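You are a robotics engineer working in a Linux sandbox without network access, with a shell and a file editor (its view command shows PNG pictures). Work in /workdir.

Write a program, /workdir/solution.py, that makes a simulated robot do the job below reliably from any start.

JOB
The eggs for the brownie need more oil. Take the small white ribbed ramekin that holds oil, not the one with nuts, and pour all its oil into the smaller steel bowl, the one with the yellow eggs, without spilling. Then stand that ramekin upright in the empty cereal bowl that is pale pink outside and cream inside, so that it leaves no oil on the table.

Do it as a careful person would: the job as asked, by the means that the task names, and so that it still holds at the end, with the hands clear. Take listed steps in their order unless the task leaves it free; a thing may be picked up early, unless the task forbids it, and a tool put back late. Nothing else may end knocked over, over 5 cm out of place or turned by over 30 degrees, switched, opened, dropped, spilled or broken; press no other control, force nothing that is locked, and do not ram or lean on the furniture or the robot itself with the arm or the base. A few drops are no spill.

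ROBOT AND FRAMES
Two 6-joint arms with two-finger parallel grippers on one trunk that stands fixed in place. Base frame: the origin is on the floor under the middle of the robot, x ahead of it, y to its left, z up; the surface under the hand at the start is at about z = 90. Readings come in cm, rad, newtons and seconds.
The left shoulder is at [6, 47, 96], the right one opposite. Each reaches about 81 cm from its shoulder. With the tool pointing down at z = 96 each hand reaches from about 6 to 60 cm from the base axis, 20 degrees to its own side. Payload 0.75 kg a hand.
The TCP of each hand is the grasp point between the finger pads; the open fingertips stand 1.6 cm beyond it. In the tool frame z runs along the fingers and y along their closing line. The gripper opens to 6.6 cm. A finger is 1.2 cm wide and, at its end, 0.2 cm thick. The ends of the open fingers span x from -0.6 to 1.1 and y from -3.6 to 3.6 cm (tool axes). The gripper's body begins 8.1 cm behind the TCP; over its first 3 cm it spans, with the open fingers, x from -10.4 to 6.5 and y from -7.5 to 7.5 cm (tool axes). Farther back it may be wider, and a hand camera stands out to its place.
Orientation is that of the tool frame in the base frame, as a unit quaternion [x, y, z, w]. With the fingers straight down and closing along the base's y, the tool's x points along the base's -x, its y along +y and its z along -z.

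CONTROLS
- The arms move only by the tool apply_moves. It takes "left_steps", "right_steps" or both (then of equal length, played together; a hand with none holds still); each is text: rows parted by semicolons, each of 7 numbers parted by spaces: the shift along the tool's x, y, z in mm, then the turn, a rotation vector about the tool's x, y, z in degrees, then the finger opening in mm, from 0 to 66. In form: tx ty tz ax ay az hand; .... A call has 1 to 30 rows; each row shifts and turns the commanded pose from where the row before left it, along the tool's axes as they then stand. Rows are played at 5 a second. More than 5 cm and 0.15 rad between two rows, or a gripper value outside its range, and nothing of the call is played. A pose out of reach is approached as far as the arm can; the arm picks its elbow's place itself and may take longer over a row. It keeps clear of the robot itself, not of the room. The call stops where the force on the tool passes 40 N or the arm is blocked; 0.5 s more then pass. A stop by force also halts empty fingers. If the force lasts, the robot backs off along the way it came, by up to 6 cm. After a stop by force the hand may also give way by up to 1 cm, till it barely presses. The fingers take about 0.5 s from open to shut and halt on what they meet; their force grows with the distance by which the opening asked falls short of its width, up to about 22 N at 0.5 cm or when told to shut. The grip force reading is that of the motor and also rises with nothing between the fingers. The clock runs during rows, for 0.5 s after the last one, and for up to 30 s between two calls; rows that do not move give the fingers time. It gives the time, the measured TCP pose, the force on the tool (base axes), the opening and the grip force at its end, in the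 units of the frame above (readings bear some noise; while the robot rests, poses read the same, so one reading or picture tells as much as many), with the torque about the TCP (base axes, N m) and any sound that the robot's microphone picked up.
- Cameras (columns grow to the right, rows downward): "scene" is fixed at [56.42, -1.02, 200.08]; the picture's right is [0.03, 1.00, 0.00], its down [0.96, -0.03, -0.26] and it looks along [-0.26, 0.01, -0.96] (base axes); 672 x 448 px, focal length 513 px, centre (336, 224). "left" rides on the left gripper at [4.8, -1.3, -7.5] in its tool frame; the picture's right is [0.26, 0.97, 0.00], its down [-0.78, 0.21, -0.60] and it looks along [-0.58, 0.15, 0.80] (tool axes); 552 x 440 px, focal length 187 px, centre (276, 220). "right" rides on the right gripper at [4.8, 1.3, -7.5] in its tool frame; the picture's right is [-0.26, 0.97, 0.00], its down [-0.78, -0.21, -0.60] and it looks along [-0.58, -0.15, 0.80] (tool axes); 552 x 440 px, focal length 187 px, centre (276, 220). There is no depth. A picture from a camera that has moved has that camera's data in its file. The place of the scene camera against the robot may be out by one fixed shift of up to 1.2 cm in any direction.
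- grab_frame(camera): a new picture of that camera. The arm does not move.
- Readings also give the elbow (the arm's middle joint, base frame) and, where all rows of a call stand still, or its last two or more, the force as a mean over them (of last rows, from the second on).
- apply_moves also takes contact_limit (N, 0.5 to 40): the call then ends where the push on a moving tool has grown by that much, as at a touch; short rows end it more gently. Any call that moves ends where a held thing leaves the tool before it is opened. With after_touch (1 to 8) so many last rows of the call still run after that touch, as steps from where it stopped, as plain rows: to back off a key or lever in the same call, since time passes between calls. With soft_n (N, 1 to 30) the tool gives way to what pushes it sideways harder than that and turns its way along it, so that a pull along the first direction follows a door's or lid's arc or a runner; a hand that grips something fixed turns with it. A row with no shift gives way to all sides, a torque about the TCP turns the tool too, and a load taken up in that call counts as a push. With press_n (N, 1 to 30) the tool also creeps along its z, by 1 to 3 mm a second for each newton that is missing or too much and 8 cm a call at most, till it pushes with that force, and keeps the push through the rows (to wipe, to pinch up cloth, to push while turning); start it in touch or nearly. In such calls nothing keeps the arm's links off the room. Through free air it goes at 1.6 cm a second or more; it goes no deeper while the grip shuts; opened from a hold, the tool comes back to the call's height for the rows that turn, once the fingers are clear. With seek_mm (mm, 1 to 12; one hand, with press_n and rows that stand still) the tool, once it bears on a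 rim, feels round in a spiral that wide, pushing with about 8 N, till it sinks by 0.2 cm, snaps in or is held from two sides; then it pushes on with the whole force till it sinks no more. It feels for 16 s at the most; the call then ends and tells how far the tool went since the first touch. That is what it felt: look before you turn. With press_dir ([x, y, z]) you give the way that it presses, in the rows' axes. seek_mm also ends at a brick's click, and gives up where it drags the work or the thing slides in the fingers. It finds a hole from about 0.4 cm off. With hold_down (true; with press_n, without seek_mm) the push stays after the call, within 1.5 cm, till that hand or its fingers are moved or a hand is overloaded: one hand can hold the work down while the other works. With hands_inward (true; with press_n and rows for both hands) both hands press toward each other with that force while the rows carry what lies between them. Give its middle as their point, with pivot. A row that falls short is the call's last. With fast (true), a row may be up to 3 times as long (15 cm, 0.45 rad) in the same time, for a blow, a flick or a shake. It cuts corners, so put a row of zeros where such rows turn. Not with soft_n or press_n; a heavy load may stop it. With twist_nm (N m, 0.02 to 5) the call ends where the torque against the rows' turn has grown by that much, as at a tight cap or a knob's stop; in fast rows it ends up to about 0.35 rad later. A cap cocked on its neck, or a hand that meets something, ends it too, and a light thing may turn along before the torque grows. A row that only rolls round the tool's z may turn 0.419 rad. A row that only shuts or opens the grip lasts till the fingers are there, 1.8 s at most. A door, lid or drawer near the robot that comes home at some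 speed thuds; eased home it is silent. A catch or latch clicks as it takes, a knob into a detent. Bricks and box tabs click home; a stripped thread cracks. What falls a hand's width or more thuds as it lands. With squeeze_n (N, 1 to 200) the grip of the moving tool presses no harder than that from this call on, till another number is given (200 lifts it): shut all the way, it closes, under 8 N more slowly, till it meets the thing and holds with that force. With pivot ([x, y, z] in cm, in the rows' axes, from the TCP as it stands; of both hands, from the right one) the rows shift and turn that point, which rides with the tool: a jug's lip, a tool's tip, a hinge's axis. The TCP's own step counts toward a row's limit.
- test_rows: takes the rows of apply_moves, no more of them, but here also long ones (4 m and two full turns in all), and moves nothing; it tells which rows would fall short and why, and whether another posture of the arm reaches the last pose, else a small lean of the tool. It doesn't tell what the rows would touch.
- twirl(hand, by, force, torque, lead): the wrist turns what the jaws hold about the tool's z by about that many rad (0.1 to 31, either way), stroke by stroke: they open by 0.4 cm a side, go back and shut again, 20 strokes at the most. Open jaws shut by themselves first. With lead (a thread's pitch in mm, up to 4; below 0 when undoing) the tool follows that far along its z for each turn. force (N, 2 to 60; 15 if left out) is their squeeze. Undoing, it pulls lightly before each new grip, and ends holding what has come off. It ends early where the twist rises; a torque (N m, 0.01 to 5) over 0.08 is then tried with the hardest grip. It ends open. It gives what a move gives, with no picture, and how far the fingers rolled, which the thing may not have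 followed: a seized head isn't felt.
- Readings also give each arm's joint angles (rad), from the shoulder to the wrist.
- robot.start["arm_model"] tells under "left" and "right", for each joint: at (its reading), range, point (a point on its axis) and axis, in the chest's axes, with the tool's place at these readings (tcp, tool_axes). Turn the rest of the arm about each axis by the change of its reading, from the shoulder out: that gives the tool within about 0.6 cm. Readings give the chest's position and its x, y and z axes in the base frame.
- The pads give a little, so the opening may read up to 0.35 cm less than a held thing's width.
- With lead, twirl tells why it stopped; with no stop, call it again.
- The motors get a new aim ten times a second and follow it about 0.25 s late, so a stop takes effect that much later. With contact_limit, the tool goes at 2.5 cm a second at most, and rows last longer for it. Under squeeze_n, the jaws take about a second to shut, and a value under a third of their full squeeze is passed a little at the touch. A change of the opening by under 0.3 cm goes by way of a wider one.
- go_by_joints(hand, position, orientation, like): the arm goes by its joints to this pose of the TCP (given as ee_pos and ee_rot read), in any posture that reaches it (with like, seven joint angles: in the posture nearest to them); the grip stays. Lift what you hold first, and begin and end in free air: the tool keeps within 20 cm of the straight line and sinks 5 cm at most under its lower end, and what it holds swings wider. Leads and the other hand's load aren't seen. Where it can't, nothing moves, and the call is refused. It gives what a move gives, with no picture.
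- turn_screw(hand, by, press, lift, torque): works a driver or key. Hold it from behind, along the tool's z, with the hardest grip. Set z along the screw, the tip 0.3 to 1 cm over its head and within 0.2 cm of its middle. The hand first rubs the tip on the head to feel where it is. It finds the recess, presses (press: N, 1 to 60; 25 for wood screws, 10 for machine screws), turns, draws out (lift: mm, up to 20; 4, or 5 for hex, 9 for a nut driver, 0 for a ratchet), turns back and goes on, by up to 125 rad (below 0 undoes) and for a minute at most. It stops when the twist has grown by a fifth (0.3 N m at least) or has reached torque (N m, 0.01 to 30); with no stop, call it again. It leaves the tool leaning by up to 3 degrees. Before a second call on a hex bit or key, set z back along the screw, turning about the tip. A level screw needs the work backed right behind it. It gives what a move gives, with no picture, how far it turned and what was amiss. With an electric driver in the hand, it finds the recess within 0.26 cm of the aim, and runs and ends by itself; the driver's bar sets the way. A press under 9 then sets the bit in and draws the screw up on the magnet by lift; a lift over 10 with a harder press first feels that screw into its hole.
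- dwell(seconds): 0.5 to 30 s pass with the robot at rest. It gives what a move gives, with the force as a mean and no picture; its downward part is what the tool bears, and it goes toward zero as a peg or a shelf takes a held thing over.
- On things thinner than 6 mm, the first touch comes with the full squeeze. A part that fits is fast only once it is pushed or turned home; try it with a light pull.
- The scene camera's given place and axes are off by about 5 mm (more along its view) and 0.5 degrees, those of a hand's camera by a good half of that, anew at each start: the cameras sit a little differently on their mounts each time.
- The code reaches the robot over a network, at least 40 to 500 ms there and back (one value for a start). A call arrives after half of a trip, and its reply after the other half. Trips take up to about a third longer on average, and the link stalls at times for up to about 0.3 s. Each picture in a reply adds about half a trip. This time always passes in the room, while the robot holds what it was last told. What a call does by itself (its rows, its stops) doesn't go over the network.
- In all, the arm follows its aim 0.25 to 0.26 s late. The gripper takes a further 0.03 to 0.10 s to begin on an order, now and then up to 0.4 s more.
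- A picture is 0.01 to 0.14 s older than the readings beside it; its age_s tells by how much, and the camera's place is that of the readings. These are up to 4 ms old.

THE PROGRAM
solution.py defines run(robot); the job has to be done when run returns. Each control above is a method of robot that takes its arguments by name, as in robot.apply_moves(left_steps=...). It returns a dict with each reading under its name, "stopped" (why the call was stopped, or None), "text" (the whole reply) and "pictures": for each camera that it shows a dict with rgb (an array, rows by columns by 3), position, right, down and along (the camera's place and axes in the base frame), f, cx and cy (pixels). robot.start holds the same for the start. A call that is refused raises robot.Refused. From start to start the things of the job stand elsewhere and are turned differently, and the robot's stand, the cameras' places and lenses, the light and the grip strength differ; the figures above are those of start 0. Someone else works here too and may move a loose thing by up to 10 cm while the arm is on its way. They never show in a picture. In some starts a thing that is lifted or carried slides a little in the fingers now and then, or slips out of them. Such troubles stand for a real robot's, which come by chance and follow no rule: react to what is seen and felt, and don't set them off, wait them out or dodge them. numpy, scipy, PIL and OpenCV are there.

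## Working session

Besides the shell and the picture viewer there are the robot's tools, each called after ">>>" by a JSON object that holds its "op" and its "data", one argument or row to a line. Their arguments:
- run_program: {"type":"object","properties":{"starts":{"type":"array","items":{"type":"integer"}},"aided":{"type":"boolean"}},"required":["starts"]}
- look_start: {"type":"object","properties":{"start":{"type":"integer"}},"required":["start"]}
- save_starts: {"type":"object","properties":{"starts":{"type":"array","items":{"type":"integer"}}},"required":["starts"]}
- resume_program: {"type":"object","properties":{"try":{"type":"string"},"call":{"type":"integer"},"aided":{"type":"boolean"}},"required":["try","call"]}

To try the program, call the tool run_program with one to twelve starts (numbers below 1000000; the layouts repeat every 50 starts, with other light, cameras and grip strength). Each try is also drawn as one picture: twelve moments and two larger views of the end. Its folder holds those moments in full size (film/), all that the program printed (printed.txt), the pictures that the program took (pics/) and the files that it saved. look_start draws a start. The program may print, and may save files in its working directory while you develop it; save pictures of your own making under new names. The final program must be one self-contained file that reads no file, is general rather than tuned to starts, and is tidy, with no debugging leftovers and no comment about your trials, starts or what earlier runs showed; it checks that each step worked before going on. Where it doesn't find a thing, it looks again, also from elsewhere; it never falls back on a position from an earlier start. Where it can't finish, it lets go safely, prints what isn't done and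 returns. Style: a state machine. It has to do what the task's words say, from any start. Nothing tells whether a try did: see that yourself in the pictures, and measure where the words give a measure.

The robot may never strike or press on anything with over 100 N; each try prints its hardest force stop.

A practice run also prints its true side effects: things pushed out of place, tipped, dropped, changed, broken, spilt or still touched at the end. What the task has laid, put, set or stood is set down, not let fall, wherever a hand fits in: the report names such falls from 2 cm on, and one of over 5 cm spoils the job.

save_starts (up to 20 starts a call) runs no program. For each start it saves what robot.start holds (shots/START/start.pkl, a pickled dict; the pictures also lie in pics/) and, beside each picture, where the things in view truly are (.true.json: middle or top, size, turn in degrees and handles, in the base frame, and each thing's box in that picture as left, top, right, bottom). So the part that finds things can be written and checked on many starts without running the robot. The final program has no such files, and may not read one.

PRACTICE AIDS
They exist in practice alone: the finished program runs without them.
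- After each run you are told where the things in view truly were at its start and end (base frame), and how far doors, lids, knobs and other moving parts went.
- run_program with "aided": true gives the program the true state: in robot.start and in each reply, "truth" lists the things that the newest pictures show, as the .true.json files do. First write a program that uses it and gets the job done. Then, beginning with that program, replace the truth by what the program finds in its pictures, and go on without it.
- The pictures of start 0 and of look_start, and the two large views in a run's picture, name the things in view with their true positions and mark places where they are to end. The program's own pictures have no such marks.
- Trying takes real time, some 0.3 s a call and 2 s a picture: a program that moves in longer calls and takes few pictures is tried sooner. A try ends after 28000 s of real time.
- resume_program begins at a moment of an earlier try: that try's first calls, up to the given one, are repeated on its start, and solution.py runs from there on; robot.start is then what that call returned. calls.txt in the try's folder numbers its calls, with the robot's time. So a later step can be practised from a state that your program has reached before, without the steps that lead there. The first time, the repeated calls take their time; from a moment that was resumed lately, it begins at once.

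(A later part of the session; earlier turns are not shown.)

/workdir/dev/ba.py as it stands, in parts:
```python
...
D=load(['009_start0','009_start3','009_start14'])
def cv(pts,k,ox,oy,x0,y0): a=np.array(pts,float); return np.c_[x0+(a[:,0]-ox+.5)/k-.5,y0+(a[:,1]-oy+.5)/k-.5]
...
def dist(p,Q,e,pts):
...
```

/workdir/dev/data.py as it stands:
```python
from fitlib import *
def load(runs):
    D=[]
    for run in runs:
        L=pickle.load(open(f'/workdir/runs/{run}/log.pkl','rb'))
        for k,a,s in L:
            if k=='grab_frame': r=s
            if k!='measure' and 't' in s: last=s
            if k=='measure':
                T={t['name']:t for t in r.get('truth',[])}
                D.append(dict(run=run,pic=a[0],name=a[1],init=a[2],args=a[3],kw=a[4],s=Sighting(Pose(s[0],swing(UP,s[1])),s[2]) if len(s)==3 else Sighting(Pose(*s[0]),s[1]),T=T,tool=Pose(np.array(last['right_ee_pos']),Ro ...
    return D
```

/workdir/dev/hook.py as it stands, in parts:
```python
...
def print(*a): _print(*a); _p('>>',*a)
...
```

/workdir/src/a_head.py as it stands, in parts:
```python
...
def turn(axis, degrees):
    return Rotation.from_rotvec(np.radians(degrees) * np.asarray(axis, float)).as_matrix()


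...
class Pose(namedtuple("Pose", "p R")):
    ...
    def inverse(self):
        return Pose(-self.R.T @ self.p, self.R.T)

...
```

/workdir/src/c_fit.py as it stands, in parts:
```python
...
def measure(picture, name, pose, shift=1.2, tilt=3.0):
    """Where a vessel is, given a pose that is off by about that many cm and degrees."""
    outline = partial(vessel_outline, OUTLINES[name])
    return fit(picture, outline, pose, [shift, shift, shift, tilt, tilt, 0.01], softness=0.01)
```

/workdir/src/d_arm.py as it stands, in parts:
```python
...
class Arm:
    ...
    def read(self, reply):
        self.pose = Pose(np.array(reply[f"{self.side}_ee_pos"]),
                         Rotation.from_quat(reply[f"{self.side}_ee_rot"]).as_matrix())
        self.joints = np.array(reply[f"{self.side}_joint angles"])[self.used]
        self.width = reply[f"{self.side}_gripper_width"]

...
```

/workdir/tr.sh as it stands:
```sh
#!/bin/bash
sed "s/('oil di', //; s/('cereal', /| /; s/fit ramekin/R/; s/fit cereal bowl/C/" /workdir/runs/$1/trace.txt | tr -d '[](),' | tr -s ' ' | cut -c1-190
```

View /workdir/dev/g.png

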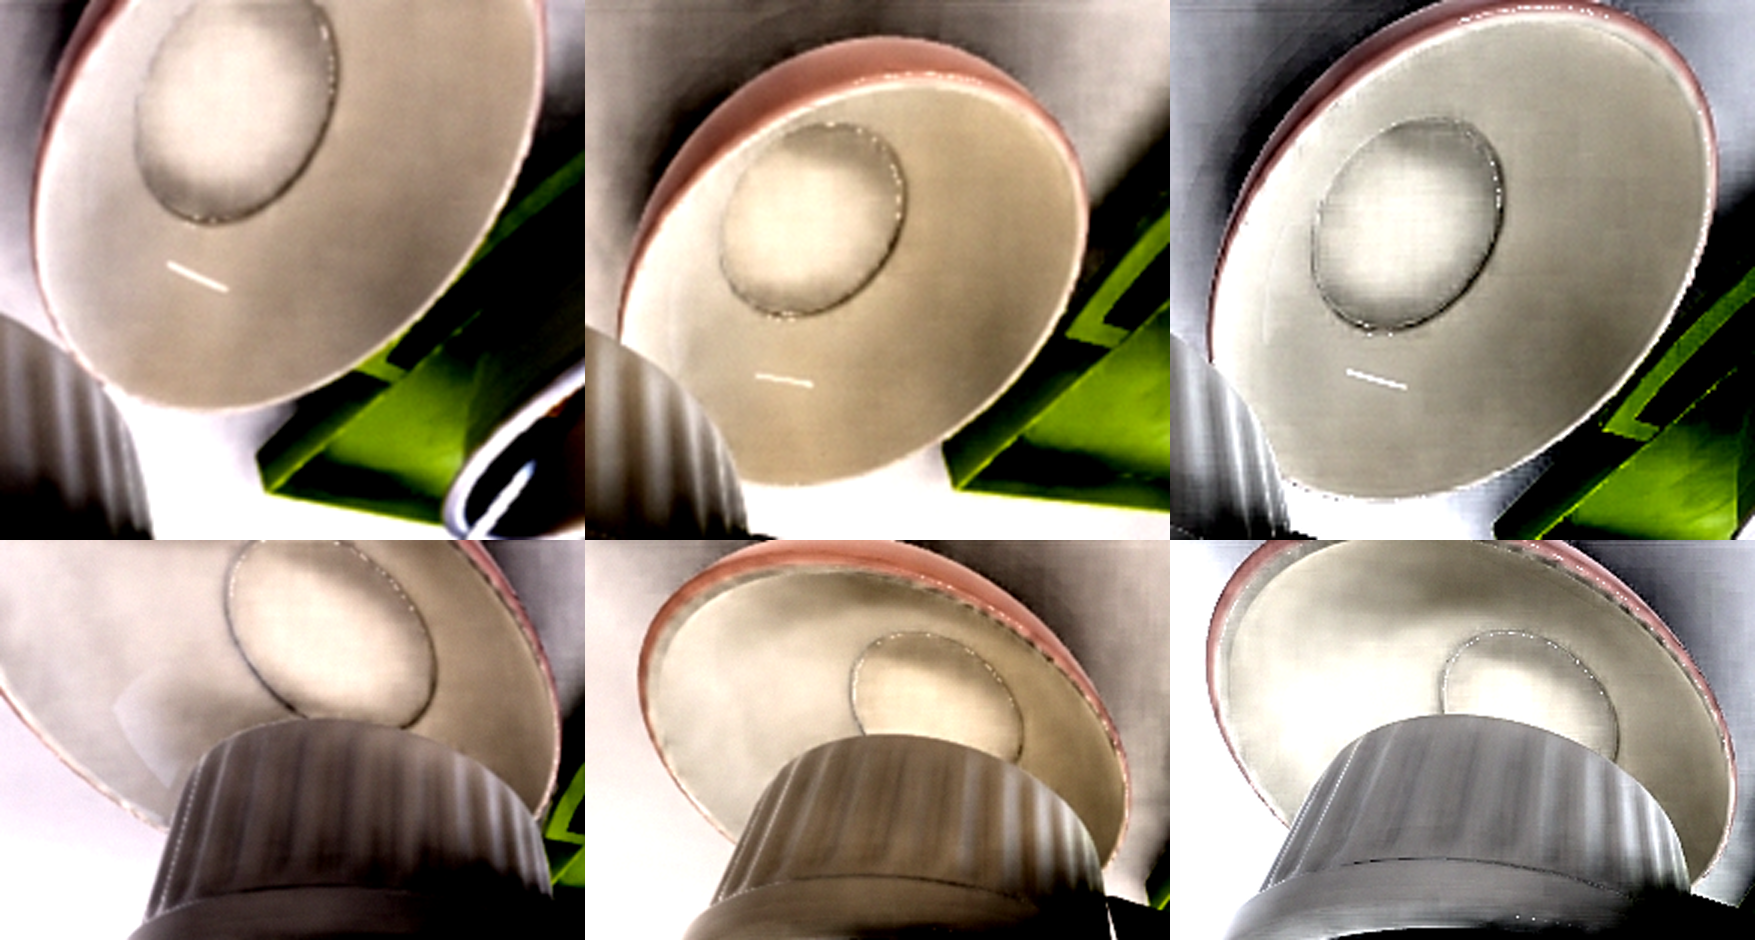

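```bash
cd /workdir/dev && cat > ba2.py <<'E'
exec(open('ba.py').read().split('def prof(')[0])
def cam(p): return Pose(np.array(p['position']),np.array([p['right'],p['down'],p['along']]).T)
for d in D:
    p=d['pic']
    if d['w']>6.4: r=fit(p,finger_outline,d['tool'],[.4]*6,.04); C=cam(p).inverse()@d['tool']@r.pose.inverse()@cam(p); print(C.p,r.score)
    c=cam(p)@C; d['pic']=dict(p,position=c.p,right=c.R[:,0],down=c.R[:,1],along=c.R[:,2])
for k in (0,1,2,12,14,16,17,18,28,30,32,33,34,44,46):
    d=D[k]; s=measure(d['pic'],'held ramekin' if d['w']<1 else 'full ramekin' if d['w']>6 else 'empty ramekin',d['s'].pose,.7,3); print(k,s.pose.p,np.degrees(s.pose.R[:2,2]),round(s.score,2),s.pose.p-2.3*s.pose.R[:,2]-d['T']['oil dish']['centre'],d['T']['oil dish']['tilt'])
O=[(13,(3,0,0,225,0),dict(pink=[(98,15),(70,70),(50,130),(40,190)],outer=[(35,270),(58,345),(150,405),(220,411),(300,395),(380,352),(450,280),(505,200),(538,110),(546,30)],floor=[(182,10),(150,62),(135,135),(160,200),(210,223),(270,200),(320,135),(337,70),(322,5)])),
(15,(2,0,540,0,0),dict(floor=[(227,600),(240,560),(380,570),(420,620),(436,675),(415,718),(290,712),(245,665)],outer=[(10,705),(70,768),(140,820),(560,750),(545,812)],pink=[(480,563),(520,620),(548,690)])),
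(29,(3,585,0,225,0),dict(pink=[(632,280),(660,225),(720,152),(800,98),(880,77),(960,78),(1030,107),(1068,160)],outer=[(1088,220),(1075,290),(1030,370),(970,428),(900,465),(830,484),(770,486)],floor=[(720,245),(738,185),(780,140),(830,123),(885,145),(906,195),(885,258),(835,305),(785,317),(738,295)])),
(31,(2,585,540,20,0),dict(pink=[(652,670),(680,610),(740,573),(820,562),(900,572),(980,605),(1050,652),(1105,715)],outer=[(641,700),(665,770),(715,835),(1131,790),(1115,850)],floor=[(852,690),(872,647),(920,632),(975,650),(1012,690),(1023,740),(860,725)])),
(45,(3,1170,0,235,0),dict(pink=[(1220,300),(1250,215),(1310,125),(1390,55),(1470,17),(1550,9),(1630,27),(1690,85)],outer=[(1717,170),(1700,260),(1655,350),(1590,425),(1510,475),(1420,500),(1340,499)],floor=[(1313,245),(1330,185),(1380,133),(1440,118),(1485,145),(1502,200),(1480,270),(1430,320),(1380,332),(1330,305)])),
(47,(2,1170,540,15,0),dict(pink=[(1220,650),(1240,590),(1285,552),(1550,560),(1630,605),(1700,675)],outer=[(1212,700),(1245,775),(1280,820),(1738,790),(1720,855)],floor=[(1443,690),(1462,648),(1510,632),(1565,650),(1605,695),(1618,745)]))]
def prof(x): return dict(pink=(x[0],x[1],0),outer=(6.55,-.15,-.15),floor=(x[2],x[3],0))
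x0=np.array([6.6,-.05,3.06,-5.28]); N=4
def res(x):
    E=prof(x); r=[(x[:N]-x0)*[5,20,1,1]]
    for j,(k,c,d) in enumerate(O):
        for n,pts in d.items(): r.append(dist(D[k]['pic'],pose(k,x[N+5*j:N+5+5*j]),E[n],cv(pts,*c)))
    return np.concatenate(r)
def pose(k,y): return D[k]['s'].pose@Pose(y[:3],turn([y[3],y[4],0],1))
s=least_squares(res,np.r_[x0,np.zeros(5*len(O))],loss='soft_l1',x_scale=np.r_[np.ones(N),[1,1,1,8,8]*len(O)]); print({k:np.round(v,2).tolist() for k,v in prof(s.x).items()},s.fun.std())
for j,(k,c,d) in enumerate(O):
    Q=pose(k,s.x[N+5*j:N+5+5*j]); print(k,Q.p,np.degrees(Q.R[:2,2]),Q.p-3.05*Q.R[:,2]-D[k]['T']['cereal bowl']['centre'])
E
python3 ba2.py
```

```text
[ 0.18 -0.11  0.12] 0.8508599400520325
[ 0.17 -0.13  0.15] 0.844502866268158
[-0.05  0.07 -0.11] 0.7907995581626892
[-0.06  0.04 -0.1 ] 0.7972057461738586
[ 0.14 -0.08  0.76] 0.7617800235748291
[ 0.2  -0.09  0.75] 0.7537718415260315
0 [31.1   7.97 94.24] [1.7  0.43] 0.65 [ 0.23 -1.05 -0.36] 0
1 [31.35  8.07 94.21] [1.49 0.52] 0.63 [ 0.49 -0.95 -0.39] 0
2 [31.56  8.21 94.26] [1.66 0.67] 0.47 [ 0.7  -0.81 -0.33] 0
12 [ 53.84 -17.32 108.42] [-0.59 -4.33] 0.64 [ 0.16 -0.45 -0.37] 5
14 [ 51.41  -7.17 103.88] [ 0.71 -5.76] 0.54 [ 0.28 -0.54 -0.41] 6
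16 [36.18 -1.8  93.82] [ 0.5  -0.93] 0.59 [ 0.36 -0.86 -0.78] 0
17 [36.42 -1.9  94.1 ] [ 0.81 -0.4 ] 0.54 [ 0.59 -0.99 -0.5 ] 0
18 [36.62 -1.6  94.11] [ 2.92 -1.23] 0.44 [ 0.71 -0.65 -0.48] 0
28 [ 60.59 -22.75 107.03] [-3.56 -6.95] 0.64 [ 0.43 -0.47 -0.55] 8
30 [ 60.66 -12.83 103.13] [-0.13 -4.61] 0.64 [ 0.46 -0.55 -0.56] 5
32 [32.35  1.02 94.49] [-2.79 -0.9 ] 0.67 [ 0.26  0.05 -0.11] 0
33 [32.29  1.   94.54] [-2.44 -0.5 ] 0.59 [ 0.18  0.02 -0.06] 0
34 [32.27  1.05 94.56] [-1.6 -0.2] 0.5 [ 0.14  0.06 -0.04] 0
44 [ 54.17 -23.55 107.63] [-3.02 -0.03] 0.66 [ 0.19 -0.04  0.13] 1
46 [ 52.36 -13.57 103.48] [-2.62 -1.65] 0.67 [0.17 0.   0.09] 2
{'pink': [6.55, -0.06, 0.0], 'outer': [6.55, -0.15, -0.15], 'floor': [3.07, -5.32, 0.0]} 0.7703450645253195
13 [51.27 -7.46 95.71] [ 1.27 -1.44] [-0.6  -0.38 -0.44]
15 [51.69 -7.64 95.64] [1.74 0.05] [-0.2  -0.65 -0.5 ]
29 [ 61.37 -12.78  96.04] [ 1.2  -2.66] [-0.3  -0.14 -0.11]
31 [ 61.52 -12.9   95.88] [ 1.78 -1.13] [-0.17 -0.34 -0.27]
45 [ 53.11 -13.5   96.12] [-1.4   0.64] [-0.02 -0.14 -0.03]
47 [ 53.26 -13.36  96.31] [-1.48  0.59] [0.13 0.01 0.16]
```

```bash
cd /workdir && grep -h '!!' runs/*/trace.txt | cut -c1-700; ./tr.sh 009_start14 | tail -12; cat runs/009_start14/calls.txt | tail -4 | cut -c1-400; python3 - <<'E'
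import pickle,numpy as np
L=pickle.load(open('/workdir/runs/009_start0/log.pkl','rb'))
print([s['text'] for k,a,s in L if k=='apply_moves'][5]); print([list(s) for k,a,s in L if k=='apply_moves'][5]); print([list(s) for k,a,s in L if k=='grab_frame'][1])
st=pickle.load(open('/workdir/shots/5/start.pkl','rb')); print(st['arm_model']['right'], st['right_joint angles'])
E
```

```text
!! 15 ['t: 24.2', 'stopped in row 12 (right hand): the held thing left the tool; the commanded pose is now the measured one']
!! 49 ['t: 91.5', "right hand out of reach, approached as far as the arm can: row 1 (row 1: the arm can't take that pose from this posture; short by 0.0 cm and 0.052 rad)"]
!! 1 ['t: 1.4', 'right hand out of reach, approached as far as the arm can: row 4 (row 4: joint 5 at its end (1 is at the shoulder); short by 0.8 cm and 0.0 rad)']
 pic 40 right 52.7 -13.6 94.5 2 | 53.2 -13.4 93.1 0
 mv 41 r t 82.2 50.5 -10.2 95.1 err 0.12 0.01 0.64 F -6. -6. 4. w 0.47 el 1.35 lead -51 0 -22 -3
 pic 42 right 52.8 -13.5 94.2 2 | 53.0 -13.5 93.3 4
 mv 43 r t 84.3 50.5 -10.2 94.6 err 0.23 0.19 1.05 F 1. -2. 8. w 0.47 el 1.35 lead -51 0 -22 -3
 pic 44 right 52.9 -13.3 94.2 3 | 53.0 -13.4 93.2 2
 mv 45 r t 86.6 50.5 -10.2 94.1 err 0.34 0.21 1.49 F 1. 1. 10. w 0.47 el 1.36 lead -51 0 -22 -3
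 pic 46 right 53.1 -13.3 94.1 3 | 53.1 -13.4 93.1 1
 mv 47 r t 89.0 50.5 -10.2 93.6 err 0.49 0.18 1.87 F 12. 8. 18. w 0.47 el 1.37 lead -51 0 -22 -3
 pic 48 right 53.2 -13.3 94.0 4 | 53.1 -13.4 93.1 0
== release
!! 49 't: 91.5' "right hand out of reach approached as far as the arm can: row 1 row 1: the arm can't take that pose from this posture; short by 0.0 cm and 0.052 rad"
>> a move fell short
46 86.7 s grab_frame
47 89.0 s apply_moves
48 89.2 s grab_frame
49 91.5 s apply_moves
t: 18.5
left_ee_pos: [29.99, 47.08, 115.84]
left_ee_rot: [0.0, 1.0, 0.0, -0.005]
left_force: [-1.6, -0.1, -1.5]
left_mean force: [-2.28, 0.03, -2.27]
left_torque: [-0.04, -0.06, -0.04]
left_gripper_width: 6.61
left_finger_force: 0.1
left_joint angles: [-0.002, -0.337, 0.0, 1.583, 0.0, 1.902, -0.003]
left_elbow: [2.15, 47.09, 126.34]
right_ee_pos: [27.54, 9.56, 98.12]
right_ee_rot: [-0.517, 0.801, 0.159, 0.256]
right_force: [8.0, 19.5, 1.2]
right_mean force: [5.08, 13.09, -0.78]
right_torque: [-0.32, 0.22, -0.03]
right_gripper_width: 2.59
right_finger_force: 0.1
right_joint angles: [1.225, 0.496, 0.0, 1.246, -0.079, 0.791, 0.117]
right_elbow: [12.39, -28.54, 119.59]
right joints allow a turn about the tool's z of: [2.793, -3.142]
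chest position: [-0.01, 0.02, 95.99]
chest axes: [[1.0, 0.0, 0.0], [0.0, 1.0, 0.0], [0.0, 0.0, 1.0]]
['stopped', 'text', 't', 'left_ee_pos', 'left_ee_rot', 'left_force', 'left_mean force', 'left_torque', 'left_gripper_width', 'left_finger_force', 'left_joint angles', 'left_elbow', 'right_ee_pos', 'right_ee_rot', 'right_force', 'right_mean force', 'right_torque', 'right_gripper_width', 'right_finger_force', 'right_joint angles', 'right_elbow', "right joints allow a turn about the tool's z of", 'chest position', 'chest axes', 'truth', 'pictures']
['stopped', 'text', 'taken', 'truth', 'pictures']
{'at': [1.03882, 0.27838, 0.0, 0.69831, 0.00087, 2.1759, 1.03777], 'range': [[-3.05433, 3.05433], [-1.81514, 1.22173], [0.0, 0.0], [0.03491, 3.10669], [-3.05433, 3.05433], [-1.8326, 2.19911], [-3.05433, 3.05433]], 'point': [[6.0, -47.0, -4.81], [6.0, -47.0, 0.0], [6.0, -47.0, 0.0], [13.09, -34.96, 27.21], [21.49, -20.68, 38.4], [25.7, -13.54, 44.0], [25.63, -13.63, 33.53]], 'axis': [[0.0, 0.0, 1.0], [-0.8618, 0.5073, 0.0], [0.0, 0.0, 0.0], [-0.8618, 0.5073, 0.0], [0.4204, 0.7141, 0.5598], [-0.862, 0.5069, 0.0007], [-0.0062, -0.0091, -0.9999]], 'slides': [False, False, False, False, False, False, False], 'tcp': [25.58, -13.72, 24.03], 'tool_axes': [[-1.0, -0.0007, 0.0054], [-0.0007, 1.0, -0.0091], [-0.0054, -0.0091, -0.9999]]} [1.038, 0.278, 0.0, 0.698, 0.002, 2.176, 1.038]
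```

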